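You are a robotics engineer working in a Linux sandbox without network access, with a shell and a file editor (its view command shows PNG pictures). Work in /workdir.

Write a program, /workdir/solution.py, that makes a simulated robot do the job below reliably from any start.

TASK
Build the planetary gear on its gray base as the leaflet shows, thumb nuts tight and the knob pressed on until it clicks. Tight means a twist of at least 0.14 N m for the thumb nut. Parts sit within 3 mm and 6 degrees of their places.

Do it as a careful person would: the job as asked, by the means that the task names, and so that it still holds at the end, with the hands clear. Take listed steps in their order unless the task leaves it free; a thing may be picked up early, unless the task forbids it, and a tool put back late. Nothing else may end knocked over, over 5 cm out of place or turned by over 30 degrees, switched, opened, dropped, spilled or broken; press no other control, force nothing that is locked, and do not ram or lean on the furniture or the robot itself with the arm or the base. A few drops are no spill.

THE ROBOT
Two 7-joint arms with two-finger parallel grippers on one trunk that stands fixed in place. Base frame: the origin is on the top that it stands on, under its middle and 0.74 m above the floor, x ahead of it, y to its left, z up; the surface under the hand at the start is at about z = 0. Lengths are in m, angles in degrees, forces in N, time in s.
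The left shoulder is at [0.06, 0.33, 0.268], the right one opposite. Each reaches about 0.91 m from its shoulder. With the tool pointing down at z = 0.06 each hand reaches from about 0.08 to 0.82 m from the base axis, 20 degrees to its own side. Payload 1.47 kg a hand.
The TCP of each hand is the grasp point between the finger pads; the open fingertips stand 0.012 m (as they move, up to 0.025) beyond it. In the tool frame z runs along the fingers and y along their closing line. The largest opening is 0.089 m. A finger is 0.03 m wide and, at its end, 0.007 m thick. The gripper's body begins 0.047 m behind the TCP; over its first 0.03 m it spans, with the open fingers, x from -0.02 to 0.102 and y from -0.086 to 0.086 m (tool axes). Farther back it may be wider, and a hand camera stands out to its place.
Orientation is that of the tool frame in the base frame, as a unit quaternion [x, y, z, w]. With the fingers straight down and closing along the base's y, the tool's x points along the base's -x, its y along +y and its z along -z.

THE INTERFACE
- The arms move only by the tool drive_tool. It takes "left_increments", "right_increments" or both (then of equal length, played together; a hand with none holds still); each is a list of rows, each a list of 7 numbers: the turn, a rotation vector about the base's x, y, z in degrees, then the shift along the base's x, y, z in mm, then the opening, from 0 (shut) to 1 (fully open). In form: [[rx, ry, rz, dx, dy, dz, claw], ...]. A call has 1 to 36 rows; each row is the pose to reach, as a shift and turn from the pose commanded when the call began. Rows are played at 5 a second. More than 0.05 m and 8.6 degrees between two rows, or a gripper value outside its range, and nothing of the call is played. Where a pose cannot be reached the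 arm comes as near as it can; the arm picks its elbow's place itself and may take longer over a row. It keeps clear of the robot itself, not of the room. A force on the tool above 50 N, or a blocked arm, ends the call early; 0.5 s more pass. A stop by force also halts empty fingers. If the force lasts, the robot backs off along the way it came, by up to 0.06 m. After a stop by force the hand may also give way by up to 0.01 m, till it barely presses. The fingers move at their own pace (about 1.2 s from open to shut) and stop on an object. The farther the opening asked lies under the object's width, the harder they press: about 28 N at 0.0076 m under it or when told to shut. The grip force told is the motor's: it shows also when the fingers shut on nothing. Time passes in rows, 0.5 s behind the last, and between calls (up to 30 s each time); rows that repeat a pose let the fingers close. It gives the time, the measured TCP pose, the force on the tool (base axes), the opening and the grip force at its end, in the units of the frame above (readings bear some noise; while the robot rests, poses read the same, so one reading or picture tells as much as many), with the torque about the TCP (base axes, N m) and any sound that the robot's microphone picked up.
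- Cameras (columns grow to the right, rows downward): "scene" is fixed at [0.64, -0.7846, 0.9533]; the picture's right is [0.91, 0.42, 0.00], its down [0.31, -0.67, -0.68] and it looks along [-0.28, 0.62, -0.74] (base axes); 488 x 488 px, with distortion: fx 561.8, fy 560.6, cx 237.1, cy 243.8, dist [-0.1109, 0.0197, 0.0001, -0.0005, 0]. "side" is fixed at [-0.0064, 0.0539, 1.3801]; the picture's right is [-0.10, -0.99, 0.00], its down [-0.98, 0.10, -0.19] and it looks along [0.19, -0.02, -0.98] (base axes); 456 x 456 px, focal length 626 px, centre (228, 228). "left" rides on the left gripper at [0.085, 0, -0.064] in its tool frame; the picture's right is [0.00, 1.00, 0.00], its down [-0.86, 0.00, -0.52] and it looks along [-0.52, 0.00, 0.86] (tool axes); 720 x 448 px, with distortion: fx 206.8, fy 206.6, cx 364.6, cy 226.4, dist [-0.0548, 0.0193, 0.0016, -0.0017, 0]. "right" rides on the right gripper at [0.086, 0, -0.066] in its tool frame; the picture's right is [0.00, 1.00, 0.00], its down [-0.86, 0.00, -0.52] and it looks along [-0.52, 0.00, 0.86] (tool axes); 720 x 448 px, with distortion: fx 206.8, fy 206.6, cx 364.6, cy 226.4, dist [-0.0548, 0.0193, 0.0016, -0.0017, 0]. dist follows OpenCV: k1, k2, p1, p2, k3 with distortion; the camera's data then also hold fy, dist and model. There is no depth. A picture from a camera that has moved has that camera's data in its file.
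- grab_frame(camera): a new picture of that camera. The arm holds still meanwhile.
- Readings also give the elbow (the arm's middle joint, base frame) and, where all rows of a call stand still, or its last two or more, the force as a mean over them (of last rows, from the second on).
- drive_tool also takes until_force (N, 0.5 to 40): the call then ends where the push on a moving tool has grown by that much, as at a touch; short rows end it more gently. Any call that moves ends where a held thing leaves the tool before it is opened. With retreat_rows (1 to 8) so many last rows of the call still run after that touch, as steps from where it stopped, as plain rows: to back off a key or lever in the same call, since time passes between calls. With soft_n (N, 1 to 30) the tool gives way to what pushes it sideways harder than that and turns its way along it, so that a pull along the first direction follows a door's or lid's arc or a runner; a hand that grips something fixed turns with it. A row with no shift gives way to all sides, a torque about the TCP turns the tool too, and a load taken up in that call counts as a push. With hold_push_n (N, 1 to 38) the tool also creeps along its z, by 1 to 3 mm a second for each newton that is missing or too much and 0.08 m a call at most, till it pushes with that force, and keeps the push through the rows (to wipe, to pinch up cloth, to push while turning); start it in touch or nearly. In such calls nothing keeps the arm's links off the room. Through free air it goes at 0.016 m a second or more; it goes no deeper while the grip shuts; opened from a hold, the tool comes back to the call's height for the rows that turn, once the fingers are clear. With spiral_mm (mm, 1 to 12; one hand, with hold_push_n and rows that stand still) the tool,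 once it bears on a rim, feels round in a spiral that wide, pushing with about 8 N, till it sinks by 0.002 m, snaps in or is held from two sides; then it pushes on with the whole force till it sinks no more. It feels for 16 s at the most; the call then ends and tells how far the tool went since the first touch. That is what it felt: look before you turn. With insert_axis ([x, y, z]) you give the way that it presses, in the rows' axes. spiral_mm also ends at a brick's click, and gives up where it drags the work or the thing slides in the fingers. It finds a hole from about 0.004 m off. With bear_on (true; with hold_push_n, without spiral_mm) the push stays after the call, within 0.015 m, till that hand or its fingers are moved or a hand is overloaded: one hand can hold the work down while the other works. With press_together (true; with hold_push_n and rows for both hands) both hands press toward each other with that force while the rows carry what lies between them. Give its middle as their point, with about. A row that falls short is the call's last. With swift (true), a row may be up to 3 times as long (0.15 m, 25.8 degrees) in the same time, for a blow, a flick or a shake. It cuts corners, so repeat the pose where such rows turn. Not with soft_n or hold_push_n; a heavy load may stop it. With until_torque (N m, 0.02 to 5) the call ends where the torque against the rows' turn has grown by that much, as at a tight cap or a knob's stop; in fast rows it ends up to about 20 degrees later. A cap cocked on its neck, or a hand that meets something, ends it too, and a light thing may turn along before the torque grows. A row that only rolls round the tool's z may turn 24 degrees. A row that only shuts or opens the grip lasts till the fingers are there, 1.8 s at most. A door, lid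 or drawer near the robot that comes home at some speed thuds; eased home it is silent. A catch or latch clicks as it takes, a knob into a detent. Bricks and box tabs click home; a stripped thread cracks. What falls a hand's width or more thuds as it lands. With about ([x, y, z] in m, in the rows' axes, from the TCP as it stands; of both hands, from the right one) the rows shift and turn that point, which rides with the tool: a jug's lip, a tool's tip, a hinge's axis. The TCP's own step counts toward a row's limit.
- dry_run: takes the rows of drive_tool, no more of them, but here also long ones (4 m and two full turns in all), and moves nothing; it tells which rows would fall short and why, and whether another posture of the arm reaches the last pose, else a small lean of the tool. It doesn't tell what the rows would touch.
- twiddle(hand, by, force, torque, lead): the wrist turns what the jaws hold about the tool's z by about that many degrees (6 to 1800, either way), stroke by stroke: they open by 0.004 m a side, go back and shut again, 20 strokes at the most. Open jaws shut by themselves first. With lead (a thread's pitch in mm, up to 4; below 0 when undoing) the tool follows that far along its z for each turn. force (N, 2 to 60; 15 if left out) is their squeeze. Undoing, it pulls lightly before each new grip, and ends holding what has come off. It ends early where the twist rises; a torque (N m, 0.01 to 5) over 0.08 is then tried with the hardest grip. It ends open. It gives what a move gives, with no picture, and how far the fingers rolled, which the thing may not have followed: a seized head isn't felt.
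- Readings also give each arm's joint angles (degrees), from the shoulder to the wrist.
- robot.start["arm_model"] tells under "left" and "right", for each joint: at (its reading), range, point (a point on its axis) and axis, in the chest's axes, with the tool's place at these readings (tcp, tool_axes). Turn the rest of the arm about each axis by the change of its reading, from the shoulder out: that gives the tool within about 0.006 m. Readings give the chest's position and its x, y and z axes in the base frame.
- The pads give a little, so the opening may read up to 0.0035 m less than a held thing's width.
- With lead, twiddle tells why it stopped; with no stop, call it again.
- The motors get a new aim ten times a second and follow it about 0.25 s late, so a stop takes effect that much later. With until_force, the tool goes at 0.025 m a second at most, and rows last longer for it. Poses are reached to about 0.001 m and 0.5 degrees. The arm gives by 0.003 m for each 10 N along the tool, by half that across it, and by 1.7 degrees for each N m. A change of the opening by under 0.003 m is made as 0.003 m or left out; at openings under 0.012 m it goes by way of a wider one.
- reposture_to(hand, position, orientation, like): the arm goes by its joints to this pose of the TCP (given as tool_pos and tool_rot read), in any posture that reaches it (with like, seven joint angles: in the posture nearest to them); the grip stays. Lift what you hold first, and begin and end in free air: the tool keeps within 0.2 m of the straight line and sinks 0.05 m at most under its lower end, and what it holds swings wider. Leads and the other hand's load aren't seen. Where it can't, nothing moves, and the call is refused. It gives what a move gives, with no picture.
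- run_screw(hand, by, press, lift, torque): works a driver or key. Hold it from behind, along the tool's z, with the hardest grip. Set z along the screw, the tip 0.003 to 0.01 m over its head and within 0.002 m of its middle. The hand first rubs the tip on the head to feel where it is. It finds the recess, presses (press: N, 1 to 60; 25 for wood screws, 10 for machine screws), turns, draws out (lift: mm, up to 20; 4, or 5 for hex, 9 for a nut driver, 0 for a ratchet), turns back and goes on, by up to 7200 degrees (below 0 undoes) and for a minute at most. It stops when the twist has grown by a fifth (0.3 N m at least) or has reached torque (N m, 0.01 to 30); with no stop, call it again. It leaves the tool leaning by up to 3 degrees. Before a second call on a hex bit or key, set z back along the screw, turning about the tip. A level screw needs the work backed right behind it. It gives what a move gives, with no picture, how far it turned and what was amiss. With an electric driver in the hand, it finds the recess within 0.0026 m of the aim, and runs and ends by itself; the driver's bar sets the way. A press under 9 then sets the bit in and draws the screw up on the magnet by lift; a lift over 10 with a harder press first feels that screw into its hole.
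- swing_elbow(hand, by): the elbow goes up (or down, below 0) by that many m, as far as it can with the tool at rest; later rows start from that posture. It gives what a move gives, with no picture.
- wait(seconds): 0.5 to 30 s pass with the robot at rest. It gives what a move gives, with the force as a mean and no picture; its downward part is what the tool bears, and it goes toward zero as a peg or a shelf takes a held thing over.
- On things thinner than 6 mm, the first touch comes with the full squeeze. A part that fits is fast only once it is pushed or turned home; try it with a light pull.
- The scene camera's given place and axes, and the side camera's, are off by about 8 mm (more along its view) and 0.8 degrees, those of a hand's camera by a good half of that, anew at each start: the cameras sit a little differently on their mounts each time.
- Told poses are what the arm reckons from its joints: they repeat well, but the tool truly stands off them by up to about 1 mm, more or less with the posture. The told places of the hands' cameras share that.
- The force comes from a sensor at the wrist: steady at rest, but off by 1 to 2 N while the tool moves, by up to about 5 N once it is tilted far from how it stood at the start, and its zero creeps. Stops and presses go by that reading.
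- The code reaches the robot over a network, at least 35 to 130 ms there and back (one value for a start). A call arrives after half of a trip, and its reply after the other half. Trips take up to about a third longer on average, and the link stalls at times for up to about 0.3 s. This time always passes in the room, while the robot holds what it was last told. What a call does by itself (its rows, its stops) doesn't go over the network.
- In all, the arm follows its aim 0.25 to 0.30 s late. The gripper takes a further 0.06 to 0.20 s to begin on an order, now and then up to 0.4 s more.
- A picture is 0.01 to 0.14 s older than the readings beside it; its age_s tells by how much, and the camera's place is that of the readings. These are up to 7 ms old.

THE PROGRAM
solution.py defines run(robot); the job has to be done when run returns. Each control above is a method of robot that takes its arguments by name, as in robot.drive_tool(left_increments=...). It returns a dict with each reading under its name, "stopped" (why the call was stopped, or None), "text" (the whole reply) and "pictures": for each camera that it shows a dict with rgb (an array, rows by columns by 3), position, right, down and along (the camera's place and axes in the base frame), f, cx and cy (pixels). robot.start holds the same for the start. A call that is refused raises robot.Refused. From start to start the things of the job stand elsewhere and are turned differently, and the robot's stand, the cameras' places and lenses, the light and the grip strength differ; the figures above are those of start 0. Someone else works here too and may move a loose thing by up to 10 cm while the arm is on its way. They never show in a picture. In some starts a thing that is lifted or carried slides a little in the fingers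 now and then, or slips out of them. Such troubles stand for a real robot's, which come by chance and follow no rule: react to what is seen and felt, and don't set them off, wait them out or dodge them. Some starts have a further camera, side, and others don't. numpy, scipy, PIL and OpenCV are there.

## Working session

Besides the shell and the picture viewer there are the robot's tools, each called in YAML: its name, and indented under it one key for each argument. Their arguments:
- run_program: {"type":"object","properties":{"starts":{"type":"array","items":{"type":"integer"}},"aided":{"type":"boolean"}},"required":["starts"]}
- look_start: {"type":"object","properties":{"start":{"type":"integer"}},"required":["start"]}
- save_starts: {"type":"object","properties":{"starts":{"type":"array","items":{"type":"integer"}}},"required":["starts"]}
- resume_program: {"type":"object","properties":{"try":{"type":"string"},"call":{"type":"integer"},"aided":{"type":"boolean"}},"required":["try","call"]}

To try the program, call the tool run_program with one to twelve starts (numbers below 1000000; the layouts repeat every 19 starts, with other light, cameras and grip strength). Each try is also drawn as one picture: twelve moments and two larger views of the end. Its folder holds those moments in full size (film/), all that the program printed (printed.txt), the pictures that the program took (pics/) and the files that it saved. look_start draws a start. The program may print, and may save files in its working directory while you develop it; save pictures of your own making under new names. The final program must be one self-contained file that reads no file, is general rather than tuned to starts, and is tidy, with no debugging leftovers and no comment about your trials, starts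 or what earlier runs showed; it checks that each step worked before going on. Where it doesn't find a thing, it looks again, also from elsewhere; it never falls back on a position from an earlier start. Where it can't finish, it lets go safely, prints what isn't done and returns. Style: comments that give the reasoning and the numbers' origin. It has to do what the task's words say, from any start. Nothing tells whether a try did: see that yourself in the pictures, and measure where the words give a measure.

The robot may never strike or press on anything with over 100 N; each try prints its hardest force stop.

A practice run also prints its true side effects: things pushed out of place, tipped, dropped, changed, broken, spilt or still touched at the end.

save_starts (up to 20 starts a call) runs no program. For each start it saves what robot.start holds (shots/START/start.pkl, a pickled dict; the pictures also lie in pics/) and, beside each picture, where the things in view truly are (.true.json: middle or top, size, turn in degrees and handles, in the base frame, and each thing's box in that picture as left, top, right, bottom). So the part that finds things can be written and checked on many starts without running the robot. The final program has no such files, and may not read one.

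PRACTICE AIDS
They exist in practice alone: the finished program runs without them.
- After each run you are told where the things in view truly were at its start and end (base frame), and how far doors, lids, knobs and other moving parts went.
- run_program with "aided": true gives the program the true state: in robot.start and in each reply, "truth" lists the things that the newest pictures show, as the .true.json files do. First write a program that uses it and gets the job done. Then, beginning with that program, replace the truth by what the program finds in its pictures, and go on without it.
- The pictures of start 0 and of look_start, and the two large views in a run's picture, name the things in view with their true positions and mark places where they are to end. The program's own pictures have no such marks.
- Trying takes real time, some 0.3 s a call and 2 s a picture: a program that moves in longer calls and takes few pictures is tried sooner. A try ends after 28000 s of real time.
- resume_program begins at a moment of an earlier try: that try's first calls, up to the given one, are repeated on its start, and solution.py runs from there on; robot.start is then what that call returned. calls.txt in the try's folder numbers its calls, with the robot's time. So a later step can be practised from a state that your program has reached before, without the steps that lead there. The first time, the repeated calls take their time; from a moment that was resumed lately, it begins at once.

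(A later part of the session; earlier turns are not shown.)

```bash
cd /workdir; cat src/e_shape.py
```

```text
# ---------------------------------------------------------------------------------------------
# The parts' shapes
# ---------------------------------------------------------------------------------------------

class Tier:
    """An upright prism between two heights, in mm.

    It is round, or has so many lobes, given as (angle, radius) from the middle of a lobe to the
    middle of the gap beside it.
    """

    def __init__(self, low, high, outline, lobes=0):
        self.low, self.high, self.lobes = low * MM, high * MM, lobes
        if lobes:
            half = np.array(outline, float)
            one = np.r_[half[:0:-1] * [-1, 1], half[:-1]]
            corners = np.concatenate([polar(one[:, 1], one[:, 0] + k * 360 / lobes) for k in range(lobes)])
        else:
            corners = polar(outline, np.arange(0, 360, 2))
        self.corners = np.r_[corners, corners[:1]] * MM
        self.lengths = np.r_[0, np.cumsum(np.linalg.norm(np.diff(self.corners, axis=0), axis=1))]
        xy = self.along(np.linspace(0, self.lengths[-1], 4000))
        self.radii = np.interp(np.arange(1441) / 4 - 180, np.degrees(np.arctan2(xy[:, 1], xy[:, 0])),
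                               np.hypot(*xy.T), period=360)
        self.radius = self.radii.max()
        self.toothed = lobes >= 12 and np.ptp(self.radii) > 3 * MM
        # From this slant of the sight on, its sides show as two straight lines; those of a plate never do.
        self.flanks_show = 1.4 if lobes >= 12 else math.inf if lobes else 0.15

    def along(self, lengths):
        """The points so far along its outline."""
        return np.stack([np.interp(lengths, self.lengths, c) for c in self.corners.T], -1)

    def edges(self, eye, spacing, hollow):
        """Its rims and the upright lines that show to an eye, as (points, tangents)."""
        count = round(self.lengths[-1] / spacing)
        lengths = (np.arange(count) + 0.5) * self.lengths[-1] / count
        xy, ahead = self.along(lengths), self.along(lengths + 0.2 * MM) - self.along(lengths - 0.2 * MM)
        away, z = np.hypot(*eye[:2]), np.arange(self.low + spacing / 2, self.high, spacing)
        sideways = away / max(abs(eye[2] - self.high), MM)
        # The far rim of teeth lies in their shade and hardly shows.
        levels = (self.low, self.high) if self.lobes < 12 else (self.high if eye[2] > self.low else self.low,)
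        lines = []
        if self.toothed:    # seen from the side, teeth show by their tips and not by their rims
            levels = levels if sideways < 2 else ()
            lines = np.arange(self.lobes) * 360 / self.lobes if sideways > 1.4 and not hollow else []
        elif not hollow and away > 2 * self.radius and sideways > self.flanks_show:     # where the sight grazes it
            lines = bearing_of(eye) + np.array([-1, 1]) * math.degrees(math.acos(self.radius / away))
        return ([(at(xy, level), at(unit(ahead), 0.0)) for level in levels]
                + [(at(polar(self.radius, angle + 0 * z), z), np.tile(Z, (len(z), 1))) for angle in lines])

    def holds(self, radius, angle, z, margin):
        """Which points lie within it, when it is grown by a margin."""
        edge = self.radii[(angle * 4 + 720.5).astype(int)] if self.lobes else self.radius
        return (radius < edge + margin) & (z > self.low - margin) & (z < self.high + margin)


def teeth(count, *flank):
    """A gear's outline for Tier, from the (radius, half width) of a tooth at its tip down to its root."""
    corners = [(math.degrees(math.asin(width / radius)), radius) for radius, width in flank]
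    return [(0, flank[0][0]), *corners, (180 / count, flank[-1][0])], count


class Shape:
    """A kind of part, standing upright on its own origin.

    hollows are cut out of the tiers; marks are further circles (x, y, z, radius) that show on it.
    paint is a circle (radius, z) on which its colour shows, and colour the bounds of that colour
    against the table's, as (light, red, blue) in View.tone.
    """

    def __init__(self, name, paint, colour, tiers, hollows=(), marks=()):
        self.name, self.tiers, self.hollows, self.colour = name, tiers, hollows, np.array(colour).T
        self.radius, self.height = max(t.radius for t in tiers), max(t.high for t in tiers)
        self.lobes = max(t.lobes for t in [*tiers, *hollows])
        self.period = 360 / (self.lobes or 1)
        self.spacing = float(np.clip(self.radius / 20, 0.8 * MM, 2 * MM))
        self.marks = [circle(r * MM, z * MM, round(6.3 * r * MM / self.spacing), np.array([x, y]) * MM)
                      for x, y, z, r in marks]
        self.paint = circle(paint[0] * MM, paint[1] * MM, 9)[0]
        # Discs (x, y, z, radius) that enclose it, for keeping the hand clear of it.
        self.posts = np.array([(0, 0, z, t.radius) for t in tiers
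                               for z in np.linspace(t.low, t.high, 2 + int((t.high - t.low) / (12 * MM)))])
        grid = np.mgrid[-1:1:14j, -1:1:14j, 0.05:0.95:8j].reshape(3, -1).T * [self.radius, self.radius, self.height]
        self.flesh = grid[self.solid(grid)]     # points spread through it
        self.drawn = {}

    def solid(self, points):
        """Which points lie within the part."""
        x, y, z = np.moveaxis(points, -1, 0)
        where = np.hypot(x, y), np.degrees(np.arctan2(y, x)), z
        return (np.any([t.holds(*where, -0.1 * MM) for t in self.tiers], 0)
                & ~np.any([t.holds(*where, 0.1 * MM) for t in self.hollows], 0))

    def edges(self, eye):
        """Points and tangents of the edges that an eye sees, all in the part's own frame."""
        edges = [edge for t in [*self.tiers, *self.hollows] for edge in t.edges(eye, self.spacing, t in self.hollows)]
        points, tangents = map(np.concatenate, zip(*edges, *self.marks))
        steps = np.r_[0.8 * MM, np.arange(2 * MM, 20 * MM + 1.2 * self.height, 2 * MM)]
        seen = ~self.solid(points[:, None] + unit(eye - points)[:, None] * steps[:, None]).any(1)
        return points[seen], tangents[seen]

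    def sketches(self, sights):
        """48 of the edge points that show from far off, with their tangents, for some directions of sight.

        Like directions share one sketch, so which one belongs to each sight is given as well.
        """
        rough = np.round(sights * 4)
        codes, first, which = np.unique(rough @ [81, 9, 1], return_index=True, return_inverse=True)
        for code, sight in zip(codes, rough[first]):
            if code not in self.drawn:
                edges = np.array(self.edges(unit(sight) * 0.25 + Z * self.height / 2))
                self.drawn[code] = edges[:, np.linspace(0, edges.shape[1] - 1, 48).astype(int)]
        return np.array([self.drawn[code] for code in codes]), which

    def depth(self, rot):
        """How far the part, turned so, reaches below its origin."""
        up = rot.apply(Z)[2]
        return max(t.radius * math.sqrt(max(1 - up * up, 0)) - z * up for t in self.tiers for z in (t.low, t.high))


def ring_of(radius, first, z, size):
    """Three holes on a circle, as marks for Shape."""
    return [(*polar(radius / MM, first + k * 120), z, size) for k in range(3)]


# The sizes are measured in pictures and by the fingers' opening; the tooth counts are the leaflet's.
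# The bounds of the colours are wide, since the light and each camera's colour cast differ.
STEEL, IVORY = [(-1.2, 1), (-0.08, 0.08), (-0.16, 0.16)], [(-0.7, 0.7), (-0.03, 0.09), (-0.2, 0.02)]
BLACK, BRASS = [(-2.5, -0.3), (-0.1, 0.1), (-0.12, 0.2)], [(-1.6, 0.8), (-0.05, 0.45), (-1.3, -0.22)]
BEARING = Shape("bearing", (7.7, 11), [(-1.5, 0.4), (-0.4, 0.02), (0.1, 0.9)],
                [Tier(0, 11, 11)], [Tier(0, 11, 4)], [(0, 0, 11, 9), (0, 0, 11, 6.2)])
PIN = Shape("pin", (2, 46), STEEL, [Tier(0, 46, 4)])
BUSHING = Shape("bushing", (8, 4), BRASS, [Tier(0, 4, 10), Tier(4, 20, 6)], [Tier(0, 20, 4)])
PLANET = Shape("planet gear", (13, 12), IVORY,
               [Tier(0, 12, *teeth(15, (20.6, 0.55), (18.75, 1.45), (17, 1.9), (15.7, 1.9))), Tier(12, 20, 10)],
               [Tier(0, 20, 6.25)])
SUN = Shape("sun gear", (10, 22), STEEL,
            [Tier(0, 10, 4), Tier(10, 22, *teeth(12, (16.9, 0.55), (15, 1.45), (13.3, 1.9), (11.9, 1.9))),
             Tier(22, 30, 8), Tier(30, 64, 4)])
RING = Shape("ring gear", (61, 18), [(-1.5, 0.3), (-0.7, -0.3), (0.5, 1.0)], [Tier(0, 18, 66)],
             [Tier(0, 16, *teeth(42, (54.8, 0.8), (52.5, 1.9), (50.4, 3.0))), Tier(16, 18, 56)])
SPACER = Shape("spacer", (5, 26), BLACK, [Tier(0, 26, 6.9)], [Tier(0, 26, 3.1)])
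CARRIER = Shape("carrier", (27, 6), [(-1.7, 0.3), (0.6, 1.4), (-1.0, -0.3)],
                [Tier(0, 6, [(0, 41.9), (3, 41.8), (56, 48.9), (60, 49.1)], 3), Tier(6, 17, 13)], [Tier(0, 17, 4.5)],
                ring_of(PIN_CIRCLE, 0, 6, 4.5) + ring_of(STUD_CIRCLE, 60, 6, 3.5))
NUT = Shape("thumb nut", (7, 22), BRASS, [Tier(0, 3, 9.5), Tier(3, 11, 5.2), Tier(11, 22, 10.4)], [Tier(0, 22, 2.8)])
KNOB = Shape("knob", (10, 22), BLACK, [Tier(0, 6, 10.7), Tier(6, 22, [(0, 14.8), (3, 14.7), (12, 14.1), (15, 14)], 12)])
RACK_HOLES = (-14.4, 25.6, 65.6, -60.1)     # the last one has no pin
RACK_PINS = np.array([[x, 0, 6] for x in RACK_HOLES[:3]]) * MM
RACK = Shape("rack", (13, 20.5), [(-0.6, 0.7), (0.01, 0.08), (-0.2, -0.045)],
             [Tier(0, 20.5, [(0, 87.7), (14.08, 90.42), (90, 22)], 2)], marks=[(x, 0, 20.5, 4.2) for x in RACK_HOLES])
BASE = Shape("base", (0, 18), STEEL, [Tier(0, 18, [(0, 75), (40, 97.9), (45, 97.5)], 4)])
STUD = Shape("stud", (2, 39), STEEL, [Tier(0, 39, 2.9)])
RING.posts = np.c_[polar(58, np.arange(0, 360, 10)), [(18, 8.5)] * 36] * MM
RACK.posts = np.array([(x, 0, 20.5, 22.5) for x in range(-66, 67, 12)]
                      + [(x, y, 20.5, 10) for x in (-80, 80) for y in (-14, 14)]) * MM
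BASE.posts = np.array([(0, 0, 18, 66)] + [(x, y, 18, 16) for x in range(-60, 61, 12) for y in range(-60, 61, 12)
                                          if 60 in (abs(x), abs(y))]) * MM

KINDS = [BEARING, BUSHING, PLANET, SUN, RING, SPACER, CARRIER, NUT, KNOB, RACK]     # pins are found by their rack
EITHER_WAY = (BEARING, PIN, SPACER)     # both ends of these are alike
# The tilts of its axis at which a part can rest on the table, from its sizes.
RESTS = {BEARING: (0, 90), PIN: (0, 90), BUSHING: (0, 104, 180), PLANET: (0, 90, 143, 180), SUN: (0, 38, 107),
         RING: (0,), SPACER: (0, 90), CARRIER: (0,), NUT: (0, 86, 180), KNOB: (0, 90, 180)}
# Below these scores an outline is taken for chance. Teeth and bare steel show less clearly than the rest.
LEAST_MERIT = {BEARING: 0.37, PIN: 0.2, BUSHING: 0.38, PLANET: 0.32, SUN: 0.32, RING: 0.33, SPACER: 0.5,
               CARRIER: 0.38, NUT: 0.46, KNOB: 0.48, RACK: 0.55}
FAINT = 0.6     # this share of the least score will do for a part that is expected at a place


class Thing:
    """A part with its pose: the middle of its underside, and its turn. It stands among others that may hide it."""

    def __init__(self, shape, pos, rot, among=()):
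        self.shape, self.pos, self.rot, self.among = shape, np.array(pos, float), rot, among
        self.merit = 0.0        # how well its edges showed
        self.rank = 1.0         # how far it is believed against another claim to its spot
        self.hole = None        # for a pin in the rack, which hole it is in

    @property
    def yaw(self):
        return bearing_of(self.rot.apply(X))

    @property
    def axis(self):
        return self.rot.apply(Z)

    @property
    def middle(self):
        return self.pos + self.axis * self.shape.height / 2

    @property
    def tilt(self):
        return math.degrees(math.acos(np.clip(self.axis[2], -1, 1)))

    @property
    def bottom(self):
        return self.pos[2] - self.shape.depth(self.rot)

    @property
    def stands(self):
        """Whether it stands upright on the table."""
        return self.axis[2] > 0.9999 and abs(self.pos[2]) < MM

    def moved(self, by=0.0):
        return Thing(self.shape, self.pos + by, self.rot, self.among)

    def within(self, pos, rot):
        """The same part in the frame that has this pose."""
        return Thing(self.shape, rot.inv().apply(self.pos - pos), rot.inv() * self.rot)

    def out_of(self, pos, rot):
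        """The same part, so far given in the frame that has this pose, in the outer frame."""
        return Thing(self.shape, pos + rot.apply(self.pos), rot * self.rot)

    def posts(self):
        """Upright cylinders (x, y, radius, top) that enclose it."""
        points = self.pos + self.rot.apply(self.shape.posts[:, :3])
        radii = self.shape.posts[:, 3]
        return np.c_[points[:, :2], radii, points[:, 2] + radii * np.linalg.norm(self.axis[:2])]

    def sunk(self, others):
        """The largest share of its bulk, or of another's, that would take up the same room."""
        near = [other for other in others
                if np.linalg.norm(other.middle - self.middle) < other.shape.radius + self.shape.radius + 50 * MM]
        return max((b.shape.solid(b.rot.inv().apply(a.pos + a.rot.apply(a.shape.flesh) - b.pos)).mean()
                    for other in near for a, b in ((self, other), (other, self))), default=0.0)

    def hides(self, points, eye):
        """Which points it hides from an eye."""
        sights = points[:, None] + unit(eye - points)[:, None] * np.arange(1, 90, 2)[:, None] * MM - self.pos
        sights = sights @ self.rot.as_matrix()
        inside = (np.abs(sights[..., :2]) < self.shape.radius).all(-1) & (sights[..., 2] < self.shape.height)
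        inside[inside] = self.shape.solid(sights[inside])
        return inside.any(1)

    def edges(self, view):
        """Its edges that show in a picture: points, their pixels, the normals there, and their share of all."""
        points, tangents = self.shape.edges(self.rot.inv().apply(view.place - self.pos))
        points = self.pos + self.rot.apply(points)
        uv, normals = view.normals(points, self.rot.apply(tangents))
        seen = view.shows(uv)
        for other in self.among:
            if np.linalg.norm(other.pos - self.pos) < other.shape.radius + self.shape.radius + 60 * MM:
                seen[seen] = ~other.hides(points[seen], view.place)
        return points[seen], uv[seen], normals[seen], seen.mean()

    def fit(self, views, freedoms, reaches=(2.5, 1.5, 1.2)):
        """Moves the part so that its edges meet those of the pictures, and scores the match.

        freedoms are the motions allowed, as rows of a shift and a turn (rad) about the part's
        origin; the length of each says how far off the pose may be that way. reaches are the
        distances, in pixels, over which an edge is sought in each round.
        """
        freedoms, moved = np.array(freedoms), np.zeros(len(freedoms))
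        for reach in reaches:
            slopes, misses = [np.zeros((0, len(freedoms)))], [np.zeros(0)]
            for view in views:
                points, uv, normals, _ = self.edges(view)
                if len(uv):
                    edge, met = view.snap(uv, normals, reach)
                    met &= view.agreement(edge, normals) > 0.2
                    shifts = freedoms[:, None, :3] + np.cross(freedoms[:, None, 3:], points - self.pos)
                    slopes.append(((view.project(points + 0.01 * shifts) - uv) * normals).sum(2).T[met] * 100)
                    misses.append(((edge - uv) * normals).sum(1)[met])
            slopes, misses, step = np.concatenate(slopes), np.concatenate(misses), 0 * moved
            for scale in (reach, reach / 2, reach / 3):     # stray edges count for less and less
                weighted = slopes.T / (1 + ((slopes @ step - misses) / scale) ** 2)
                step = np.linalg.solve(weighted @ slopes + np.eye(len(step)), weighted @ misses - moved)
            moved += step
            self.pos = self.pos + (step @ freedoms)[:3]
            self.rot = Rotation.from_rotvec((step @ freedoms)[3:]) * self.rot
        self.merit = self.score(views)
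        return self

    def score(self, views):
        """From 0 on bare ground to 1 where every edge shows."""
        if self.shape is PIN and self.tilt > 45:
            return self.streak(views)
        total, count = 0.0, 5
        for view in views:
            _, uv, normals, _ = self.edges(view)
            if len(uv):
                edge, met = view.snap(uv, normals, 1.2)
                nearness = np.exp(-((edge - uv) ** 2).sum(1))
                total += (met * nearness * np.maximum(view.agreement(edge, normals), 0)).sum()
                count += len(uv)
        return float(total / count)

    def stands_out(self, views):
        """How much denser unexplained edges lie within its outline than round it; about 0.5 for a lone part."""
        scores = []
        for view in views:
            inside = np.zeros_like(view.clear)
            for tier in self.shape.tiers:
                points = self.pos + self.rot.apply(np.r_[at(tier.corners, tier.low), at(tier.corners, tier.high)])
                cv2.fillConvexPoly(inside, cv2.convexHull(np.round(view.project(points)).astype(np.int32)), 1)
            inside, rim, around = (cv2.dilate(inside, np.ones((size, size))) > 0 for size in (3, 7, 25))
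            if (inside & view.open).sum() > 30:
                scores.append(view.sharp[inside & view.open].mean() - 2 * view.sharp[around & ~rim].mean())
        return float(sum(scores) / max(len(scores), len(views) / 2))

    def streak(self, views):
        """The score of a lying pin, which shows less by its outline than by the gleam along it.

        Unlike the edge of some larger thing, that ends with the pin, and the ground is the same on both sides.
        """
        along = np.r_[np.linspace(2, 44, 12), np.linspace(50, 66, 5), np.linspace(-20, -4, 5)] * MM
        scores = []
        for view in views:
            uv, normals = view.normals(self.pos + along[:, None] * self.axis, self.axis)
            across = normals * view.focal[0] * MM / np.linalg.norm(self.middle - view.place)
            lines = np.max([view.agreement(uv + k * across, normals) for k in np.linspace(-3.5, 3.5, 7)], 0)
            step = np.abs(sample(view.tone, uv + 7 * across) - sample(view.tone, uv - 7 * across)).sum(1)
            if view.shows(uv[:12]).mean() > 0.7:
                beyond = max(lines[12:17].mean(), lines[17:].mean())
                scores.append(lines[:12].mean() - beyond - 0.8 * np.median(step[:12]))
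        return float(sum(scores) / max(len(scores), len(views) / 2))


def overlap(one, other):
    """Whether two things claim the same spot of the table."""
    a, b = one.posts(), other.posts()
    return (np.linalg.norm(a[:, None, :2] - b[:, :2], axis=2) < 0.7 * (a[:, None, 2] + b[:, 2])).any()


def alike(one, other):
    return np.linalg.norm(one.middle - other.middle) < 4 * MM and one.axis @ other.axis > 0.97


# ---------------------------------------------------------------------------------------------
# Finding parts in pictures
# ---------------------------------------------------------------------------------------------

def shift(direction, size):
    """A freedom for Thing.fit: a shift of about this size."""
    return np.r_[np.asarray(direction, float) * size, 0, 0, 0]


def turn(axis, angle):
    """A freedom for Thing.fit: a turn by about this angle."""
    return np.r_[0, 0, 0, np.asarray(axis, float) * math.radians(angle)]


STEEPEST = 1.2      # tangent of the most slanting sight at which a part is still told well
WIDE = (4, 3, 2, 1.5, 1.2)      # reaches for the fit of a pose that is only roughly known
ON_A_LEVEL = [shift(X, 3 * MM), shift(Y, 3 * MM), turn(Z, 5)]
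ANYHOW = [shift(axis, 3 * MM) for axis in (X, Y, Z)] + [turn(axis, 8) for axis in (X, Y, Z)]


def spins(shape):
    """A part's turns about its axis, in steps that move its outline by about 2 mm, 4 mm for the largest."""
    steps = math.ceil(math.radians(shape.period) * min(shape.radius, 40 * MM) / (2 * MM)) if shape.lobes else 1
    return [spin(k * shape.period / steps) for k in range(steps)]


def candidates(view, shape, rots, level, allowed, most=8):
    """Searches a picture for parts of one kind, turned in one of the ways rots, that rest at this level.

    All rots have the same tilt. allowed tells which places for a part's middle count.
    """
    stride = 4 if shape is RACK else 2
    half = Z * shape.height / 2
    pixels = np.argwhere(view.clear[::stride, ::stride])[:, ::-1] * stride
    middles = view.cast(pixels, level + shape.depth(rots[0]) + rots[0].apply(half)[2])
    sights = unit(view.place - middles)
    keep = (sights[:, 2] > math.cos(math.atan(STEEPEST))) & allowed(middles)
    # Most of the picture is ruled out by having no edges of the part's colour nearby.
    size = 2 * round(view.focal[0] * shape.radius / view.place[2]) + 7
    keep &= sample(cv2.blur(np.float32(view.coloured(shape.colour) * view.busy), (size, size)), pixels) > 0.05
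    middles, sights = middles[keep], sights[keep]
    best, which = np.zeros(len(middles)), np.zeros(len(middles), int)
    for k, rot in enumerate(rots):
        if k == 0 or (rot.apply(Z) - rots[k - 1].apply(Z)).any():
            uv = view.project(middles[:, None] + rot.apply(shape.paint - half))
            likely = np.flatnonzero(view.painted(uv, shape.colour) & (sample(view.busy, uv).mean(1) > 0.5))
        if len(likely):
            sketches, kind = shape.sketches(sights[likely] @ rot.as_matrix())
            sketches, places = sketches @ rot.as_matrix().T, likely
            for step in (6, 2, 1):      # a few of the points are enough to rule out most places
                points, tangents = sketches[:, :, step // 2::step][kind].transpose(1, 0, 2, 3)
                origins = middles[places, None] - rot.apply(half)
                scores = view.agreement(*view.normals(origins + points, tangents)).mean(1)
                good = scores > 0.25 - 0.02 * (step - 1)
                places, kind, scores = places[good], kind[good], scores[good]
            which[places[scores > best[places]]] = k
            best[places] = np.maximum(best[places], scores)
    found = []
    while len(found) < most and best.max(initial=0) > 0.25:
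        i = best.argmax()
        found.append(Thing(shape, middles[i] - rots[which[i]].apply(half), rots[which[i]]))
        found[-1].merit = best[i]
        best[np.linalg.norm(middles - middles[i], axis=1) < min(shape.radius, 20 * MM)] = 0
    return found


def tilted(shape, tilt):
    """All turns of a part whose axis is tilted so far, in steps that move its outline by about 3 mm."""
    size = max(shape.height, 2 * min(shape.radius, 20 * MM))
    count = max(1, round(math.sin(math.radians(tilt)) * math.pi * size / (3 * MM)))
    turns = spins(shape) if tilt < 30 or tilt > 150 else [spin(shape.period / 2)]    # on its side it rests on two teeth
    return [Rotation.from_euler("ZY", [360 * k / count, tilt], degrees=True) * rot
            for k in range(count) for rot in turns]


def triangulate(thing, seer, views):
    """Slides a part along one view's line of sight to where the others agree best."""
    if thing.shape is PIN and thing.tilt > 45:      # its outline is too faint for that
        thing.merit = thing.streak(views)
        return thing
    sight = seer.place - thing.middle
    shifts = np.outer(np.arange(-30, 31, 2) * MM, sight / sight[2])
    scores = np.zeros(len(shifts))
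    for view in views:
        sketch = thing.shape.sketches(thing.rot.inv().apply(unit(view.place - thing.middle))[None])[0][0]
        points, tangents = sketch @ thing.rot.as_matrix().T
        uv, normals = view.normals(thing.pos + shifts[:, None] + points, tangents)
        scores += (view.agreement(uv, normals) * view.shows(uv)).mean(1) / len(views)
    scores[thing.bottom + shifts[:, 2] < -4 * MM] = -1
    thing.pos, thing.merit = thing.pos + shifts[scores.argmax()], scores.max()
    return thing


def by_colour(shape, views, allowed):
    """Rough poses of the ring or the carrier, however they lie: each is the only thing of its colour.

    In every picture their outer rims have to lie on that colour, and near where it ends. Poses are
    drawn at random, each time round the best of the last draw, till they do.
    """
    misses, middles = [], []
    for view in views:
        patch = cv2.morphologyEx(np.uint8(view.coloured(shape.colour)), cv2.MORPH_OPEN, np.ones((3, 3)))
        patch = cv2.morphologyEx(patch, cv2.MORPH_CLOSE, np.ones((15, 15)))     # over the carrier's holes
        outside, inside = (cv2.distanceTransform(side, cv2.DIST_L2, 3) for side in (1 - patch, patch))
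        misses.append((np.minimum(outside + 0.5 * inside, 30) - 3) * view.clear)    # hidden counts as 3 pixels off
        if (patch * view.clear).any():
            places = view.cast(np.argwhere(patch * view.clear)[::5, ::-1], 35 * MM)
            middles += list(places[allowed(places)])
    tier, random, found = shape.tiers[0], np.random.default_rng(0), []
    outline = tier.along(np.linspace(0, tier.lengths[-1], 30, endpoint=False))
    rims = np.r_[at(outline, tier.low), at(outline, tier.high)]
    for yaw in (0, 30, 60, 90) if len(middles) > 200 else ():
        mean, spread = np.r_[np.mean(middles, 0), 0, 0, yaw], np.array([20 * MM] * 3 + [12] * 3)
        for _ in range(30):
            poses = mean + spread * random.normal(size=(150, 6))
            rots = Rotation.from_rotvec(at(poses[:, 3:5], 0.0), degrees=True) * spin(poses[:, 5:])
            points = poses[:, None, :3] + rims @ rots.as_matrix().transpose(0, 2, 1)
            best = np.argsort(sum(sample(miss, view.project(points)).sum(1) for view, miss in zip(views, misses)))[:15]
            mean, spread = poses[best].mean(0), 0.6 * spread + 0.4 * poses[best].std(0)
        found.append(Thing(shape, poses[best[0], :3], rots[best[0]]))
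    return found


def settled(rough, views, known):
    """Fits a part to the pictures, and marks down a pose that it couldn't keep among the known things."""
    shape, rough.among = rough.shape, known
    fits = [rough.moved().fit(views, ANYHOW, WIDE)]
    fits[0].merit -= 0.04 if fits[0].moved(-Z * 5 * MM).sunk(known) > 0 else 0.25     # it has to rest on something
    rest = min(RESTS[shape], key=lambda tilt: abs(tilt - rough.tilt))
    if abs(rest - rough.tilt) < 20 and rough.bottom < 10 * MM:
        tip = Rotation.from_rotvec(unit(np.cross(Z, rough.axis)) * (rest - rough.tilt), degrees=True)
        lying = Thing(shape, rough.pos, tip * rough.rot, known)
        lying.pos += rough.middle - lying.middle
        lying.pos[2] -= lying.bottom
        fits.append(lying.fit(views, ON_A_LEVEL + [turn(lying.axis, 5)] * (0 < rest < 180), WIDE))
    for fit in fits:    # a fit is good to some 2.5 mm in height
        fit.merit -= 2 * fit.moved(Z * 2.5 * MM).sunk(known)
    return max(fits, key=lambda fit: fit.merit)
```

```bash
cd /workdir; cat src/g_cell.py
```

```text
# ---------------------------------------------------------------------------------------------
# Getting about the table
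# ---------------------------------------------------------------------------------------------

LEAFLET_AHEAD = 0.24    # the hands keep clear of leaflets so far ahead of the base's middle


class Cell:
    """Both arms, the room round them and what is known to stand on the table."""

    def __init__(self, robot):
        self.robot = robot
        self.arms = self.left, self.right = Arm(robot, "left"), Arm(robot, "right")
        self.base = None        # (x, y) of the base's middle
        self.base_in_doubt = False
        self.leaflet = LEAFLET_AHEAD, 0.0, 0.0      # as find_leaflet gives it; a guess till it is measured
        # Upright things as (x, y, radius, top): the mast with its clamp, the arms' columns with their feet.
        self.fixed = [(0, 0, 0.04, 2), (0.02, 0, 0.055, 0.11)]
        for x, y, _ in (arm.shoulder for arm in self.arms):
            self.fixed += [(x, y, 0.07, 0.4), (x + 0.014, y, 0.064, 0.095)]
        self.things = []        # what stands loose on the table
        self.missed = []        # what no longer stands where it stood
        self.seated = []        # the parts built in, in the base's frame
        self.racked = [0, 1, 2]     # which of the rack's holes still have a pin

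    def short_of_leaflets(self, places):
        """How far places lie in front of the leaflets' foot, and how far beside the leaflets.

        This kit's faces the base; the other kit's begins 0.52 m to the right of the base.
        """
        (ahead, left), (foot, slope, middle) = (places[:, :2] - self.base).T, self.leaflet
        front = np.where(left > -0.37, foot + slope * left, LEAFLET_AHEAD) - ahead
        return front, np.minimum(np.abs(left - middle) - LEAFLET_HALF - 5 * MM, left + 0.52)

    def clearance(self, pos, rot, gap, but=None, loose=True):
        """How near the hand comes to anything but one part, or to fixed things alone, when lowered to this pose."""
        balls = hand_balls(gap)
        p, r = pos + rot.apply(balls[:, :3]), balls[:, 3]
        # The leaflets lean back by 30 degrees; the wall runs 0.5 m to the left of the base.
        front, beside = self.short_of_leaflets(p)
        leaflets, wall = np.maximum(front * 0.866 + p[:, 2] * 0.5, beside) - r, self.base[1] + 0.5 - p[:, 1] - r
        posts = [(0, 0, 9, 0)] + self.fixed     # the first is the table
        if loose:
            others = [thing for thing in self.things + self.built(self.left) if thing is not but]
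            posts += [post for thing in others for post in thing.posts()]
        x, y, radius, top = np.transpose(posts)[..., None]
        # Heights are known best, so room above a thing counts eightfold. The distance from the leaflets
        # counts for less, and least on long moves, whose way the arm picks itself.
        room = np.maximum(np.hypot(p[:, 0] - x, p[:, 1] - y) - radius - r, 8 * (p[:, 2] - top - r))
        return float(min(room.min(), wall.min(), leaflets.min() / (3 if loose else 5)))

    def column_near(self, pos):
        """The arm whose column's foot is within a pad's width of a place, or None."""
        return next((arm for arm in self.arms if arm.distance(pos) < 0.12), None)

    def built(self, arm):
        """The base with its studs and all that is built on it, where this arm reckons them to be."""
        studs = [Thing(STUD, at(xy, BASE_TOP), spin(0)) for xy in STUDS]
        return [arm.base] + [thing.out_of(arm.base.pos, arm.base.rot) for thing in studs + self.seated]

    def way_is_free(self, arm, pos, rot):
        """Whether hand and elbow, on their arc round the shoulder, stay clear of leaflets and wall."""
        def state(p, r):
            b = arm.bearing(p)
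            return np.array([arm.distance(p), b, p[2], (bearing_of(r.apply([0, 1, 0])) - 90 - b) % 360])

        way = [(at(arm.shoulder[:2] + polar(d, b), z), tool(b + turn))
               for d, b, z, turn in np.linspace(state(arm.aim, arm.aim_rot), state(pos, rot), 16)]
        room = [self.clearance(p, r, arm.aim_gap, loose=False) for p, r in way]
        bent = [arm.posture(p, tool(arm.bearing(p) + 180)) is None for p, _ in way]
        return min(room) >= min(7 * MM, room[0], room[-1]) - MM and any(bent) <= (bent[0] or bent[-1])

    def go(self, arm, pos, rot):
        """Takes a hand to a pose above all loose things. Gives whether it got there."""
        other = self.right if arm is self.left else self.left
        if not other.parked:
            self.park(other)
        return self.swing(arm, pos, rot)

    def swing(self, arm, pos, rot):
        """Moves one arm; where the direct way isn't free, it is drawn in first. Gives whether it got there."""
        def drawn_in(p, r):
            inner = arm.within_reach(np.minimum(p, at(self.base + [0.1, 0.25], 1.0)), 0.33)
            return inner, spin(arm.bearing(inner) - arm.bearing(p)) * r

        arm.rise(min(TRAVEL_Z, pos[2]))
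        if arm.posture(pos, rot) is None:
            return False
        stops = [(pos, rot)]
        if self.base is not None and not self.way_is_free(arm, pos, rot):
            stops = [drawn_in(arm.aim, arm.aim_rot), drawn_in(pos, rot)] + stops
        return [arm.travel(*stop) for stop in stops][-1]

    def park(self, arm):
        """Puts a hand high and to its own side, out of the other's way."""
        if self.base is None:
            y = 0.36 if arm is self.left else -0.42
        else:
            y = max(0.36, self.base[1] + 0.34) if arm is self.left else min(-0.42, self.base[1] - 0.7)
        pos = arm.within_reach(np.array([0.27, y, 0.38]))
        arm.parked = self.swing(arm, pos, tool(arm.bearing(pos) - 25 * arm.sign))

    def hover(self, arm, xy, z, yaw):
        """Goes as near to an upright pose as the arm allows, and takes a picture there."""
        pos = arm.within_reach(at(xy, z))
        for change in (0, 15, -30):     # the wrist has a blind sector of 14 degrees
            rot = tool(yaw + change)
            if (self.base is None or self.clearance(pos, rot, arm.aim_gap, loose=False) > 0) and self.go(arm, pos, rot):
                return arm.view()
        return None

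    def find_base(self):
        """Finds the base: in the first pictures, else from above the table."""
        best = max(find_square(View(self.robot.start["pictures"][arm.side], arm.mount)) for arm in self.arms)
        for arm, x, y in ((self.left, 0.36, 0.15), (self.left, 0.36, 0.34), (self.right, 0.36, -0.1),
                          (self.left, 0.48, 0.15), (self.right, 0.36, -0.35)):
            if best[0] > 0.85:
                break
            view = self.hover(arm, (x, y), 0.3, 0)
            best = max(best, find_square(view)) if view else best
        if best[0] < 0.7:
            raise Stuck("the base was not found")
        self.base = np.array(best[1:3])
        self.left.wall = self.base[1] + 0.49
        return best[1:]

    def calibrate(self, arm, guess):
        """Calibrates one hand's camera on the base. Gives whether it worked."""
        views = []
        for quarter in range(4):
            yaw = arm.bearing(self.base) + 45 + 90 * quarter
            # Two heights tell a tilted camera from a shifted one. At the lower one the open
            # fingers are still 19 mm above the tallest loose part, the sun.
            for out, z in ((0.04, 0.15), (CAMERA_OUT, 0.095))[::1 if quarter % 2 == 0 else -1]:
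                views.append(self.hover(arm, self.base + polar(out, yaw), z, yaw))
        views = [view for view in views if view]
        for depth in (0, -15 * MM, 15 * MM) if len(views) >= 4 else ():
            mount, base, met = calibrate(views, guess, depth)
            if met > 0.5:
                arm.mount, arm.base = mount, Thing(BASE, at(base, 0.0), spin(base[2]))
                return True
        return False

    def base_stands(self, arm, view):
        """Whether a picture shows the base where it was. One picture tells its place to about 1 mm."""
        seen = arm.base.moved().fit([view], ON_A_LEVEL, (5, 3, 1.5, 1.2))
        off = np.linalg.norm(seen.pos - arm.base.pos) + STUD_CIRCLE * (seen.rot * arm.base.rot.inv()).magnitude()
        return seen.merit > 0.25 and off < 1.8 * MM

    def follow_base(self):
        """Measures the base's place anew; it stands loose, and the twist on a nut can shift it."""
        arm, views = self.look_round(self.base)
        was, reaches = arm.base, (8, 5, 3, 1.5, 1.2)
        now = was.moved().fit(views, ON_A_LEVEL, reaches)
        if now.merit < 0.3 and views:
            _, x, y, yaw = max(map(find_square, views))
            now = Thing(BASE, (x, y, 0), spin(was.yaw + wrap(yaw - was.yaw, 90))).fit(views, ON_A_LEVEL, reaches)
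        if now.merit < 0.3:
            raise Stuck("the base is no longer to be seen")
        for arm in self.arms:
            arm.base = Thing(BASE, arm.base.pos + now.pos - was.pos, spin(arm.base.yaw + now.yaw - was.yaw))
        self.base, self.base_in_doubt = self.left.base.pos[:2], False

    def on_table(self, places):
        """Which places lie beside the base, short of the table's far end and not on a leaflet's pictures."""
        local = self.left.base.rot.inv().apply(places - self.left.base.pos)
        front, beside = self.short_of_leaflets(places)
        return (np.abs(local[:, :2]).max(1) > BASE_HALF) & (front > np.where(beside > -20 * MM, -0.17, -5 * MM))

    def note(self, view, kinds):
        """Brings the list of loose things up to date with a picture."""
        def slant(thing):
            return np.linalg.norm((thing.pos - view.place)[:2]) / view.place[2]

        def shown(thing):
            return thing.edges(view)[3]

        old = [thing for thing in self.things if thing.shape in kinds and thing.stands and slant(thing) < STEEPEST]
        found = [thing for shape in kinds for thing in candidates(view, shape, spins(shape), 0.0, self.on_table)]
        # The rack's outline is the same either way round; its holes tell which way it lies.
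        found += [Thing(RACK, thing.pos, spin(180) * thing.rot) for thing in found if thing.shape is RACK]
        for thing in found:
            thing.fit([view], ON_A_LEVEL, (6, 4, 1.5, 1.2) if thing.shape is RACK else (3, 2, 1.5, 1.2))
        anew = [Thing(thing.shape, thing.pos, thing.rot).fit([view], ON_A_LEVEL, (5, 3, 1.5, 1.2)) for thing in old]
        found = [thing for thing in found + anew if thing.merit > LEAST_MERIT[thing.shape] and shown(thing) > 0.45]
        for thing in found:     # a slanting or partial sight is less sure
            thing.rank = thing.merit - LEAST_MERIT[thing.shape] - 0.2 * slant(thing) - 0.3 * (1 - shown(thing))
        # What is in plain view goes by this picture alone, unless it shows faintly, as in the hand's shadow.
        gone = [thing for thing, now in zip(old, anew) if slant(thing) < 0.7 and shown(thing) > 0.9
                and not FAINT < now.merit / LEAST_MERIT[thing.shape] <= 1]
        kept = [thing for thing in self.things if thing.hole is None and thing not in gone]
        # Of all that claim one spot, the best seen is believed.
        self.things = []
        for thing in sorted(found + kept, key=lambda thing: -thing.rank):
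            if not any(overlap(thing, other) for other in self.things):
                self.things.append(thing)
        self.missed += [thing for thing in gone if not any(overlap(thing, other) for other in self.things)]
        for rack in [thing for thing in self.things if thing.shape is RACK][:1]:
            self.things += self.pins(rack, self.racked)

    @staticmethod
    def pins(rack, holes):
        """The pins that stand in these holes of the rack."""
        pins = [Thing(PIN, rack.pos + rack.rot.apply(RACK_PINS[hole]), rack.rot, [rack]) for hole in holes]
        for pin, hole in zip(pins, holes):
            pin.hole, pin.rank = hole, 0.0
        return pins

    def spots(self, shift=0.0):
        """Places from which the pictures cover the table round the base; those of the right arm come first."""
        places = [(x + shift, self.base[1] + y + shift) for k, y in enumerate((-0.41, -0.19, 0.03, 0.25))
                  for x in (0.185, 0.345, 0.5)[::-1 if k % 2 else 1]]
        places.insert(3, (0.63, self.base[1] - 0.35 + shift))     # between the leaflets the table goes on
        return sorted(places, key=lambda xy: self.looker(xy) is self.left)

    def looker(self, xy):
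        return self.left if self.left.distance(xy) < 0.62 and xy[1] > -0.15 else self.right

    def survey(self, shift=0.0):
        """Looks over the whole table. With a shift it does so from other places."""
        views = [*filter(None, (self.hover(self.looker(xy), xy, 0.15, 0) for xy in self.spots(shift)))]
        merit, *leaflet = find_leaflet(views, self.base)
        if merit > 0.55:
            self.leaflet = leaflet
        for view in views:
            self.note(view, KINDS)

    def look_round(self, xy):
        """Pictures of a place from four sides, and the arm that took them."""
        arm, xy = self.looker(xy), xy * max(1, 0.16 / np.linalg.norm(xy))    # nearer the mast the hand can't turn
        views = [self.hover(arm, xy, TRAVEL_Z, arm.bearing(xy) + turn) for turn in (45, 135, 225, 315)]
        return arm, [view for view in views if view]

    def search(self, shape, xy, arm, views, guesses=()):
        """Seeks a part that may lie anyhow near a place. Gives it or None. guesses are further poses to try."""
        def near(places, radius=0.14):
            return np.linalg.norm(places[:, :2] - xy, axis=1) < radius

        def resting(levels, tilts, allowed):
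            most = 200 if shape is PIN else 6
            return [triangulate(thing, view, views) for view in views for level in levels for tilt in tilts
                    for thing in candidates(view, shape, tilted(shape, tilt), level, allowed, most)]

        def on_the_table():
            return resting([0.0], RESTS[shape], lambda places: near(places) & self.on_table(places))

        def on_other_things():
            if shape in (RING, CARRIER):
                rough = by_colour(shape, views,
                                  lambda places: near(places, 0.2) & (self.short_of_leaflets(places)[0] > 0))
                return [thing.fit(views, ANYHOW, (6, 4)) for thing in rough]
            return resting([BASE_TOP, 45 * MM], np.arange(0, 91 if shape in EITHER_WAY else 181, 22.5),
                           lambda places: near(places) & (np.linalg.norm(places[:, :2] - self.base, axis=1) < 0.1))

        def judged(thing):
            # A chance fit lies on known things or among other edges. The gear has more edges than are modelled.
            weight = 0.3 if self.on_table(thing.middle[None])[0] else 0.15
            thing.merit += weight * (np.clip(thing.stands_out(views), -0.3, 0.6) - 0.1)
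            return thing

        known = self.things + self.built(arm)
        for view in views:
            view.discount(known)
        fits = [Thing(shape, thing.pos, thing.rot, known).fit(views, ANYHOW, WIDE) for thing in guesses]
        # An empty seat may have a part's outline, but not its colour.
        found = [judged(thing) for thing in fits if any(
            view.painted(view.project(thing.pos + thing.rot.apply(shape.paint)), shape.colour) for view in views)]
        for rough in (on_the_table, on_other_things):
            distinct = []
            for thing in sorted(rough(), key=lambda thing: -thing.merit):
                if len(distinct) < 16 and not any(alike(thing, one) for one in distinct) and thing.sunk(known) < 0.3:
                    distinct.append(thing)
            found += [judged(settled(thing, views, known)) for thing in distinct]
            best = max(found, key=lambda thing: thing.merit, default=None)
            if best and best.merit > max(LEAST_MERIT[shape] + 0.1, 0.4):
                break
        return best
```

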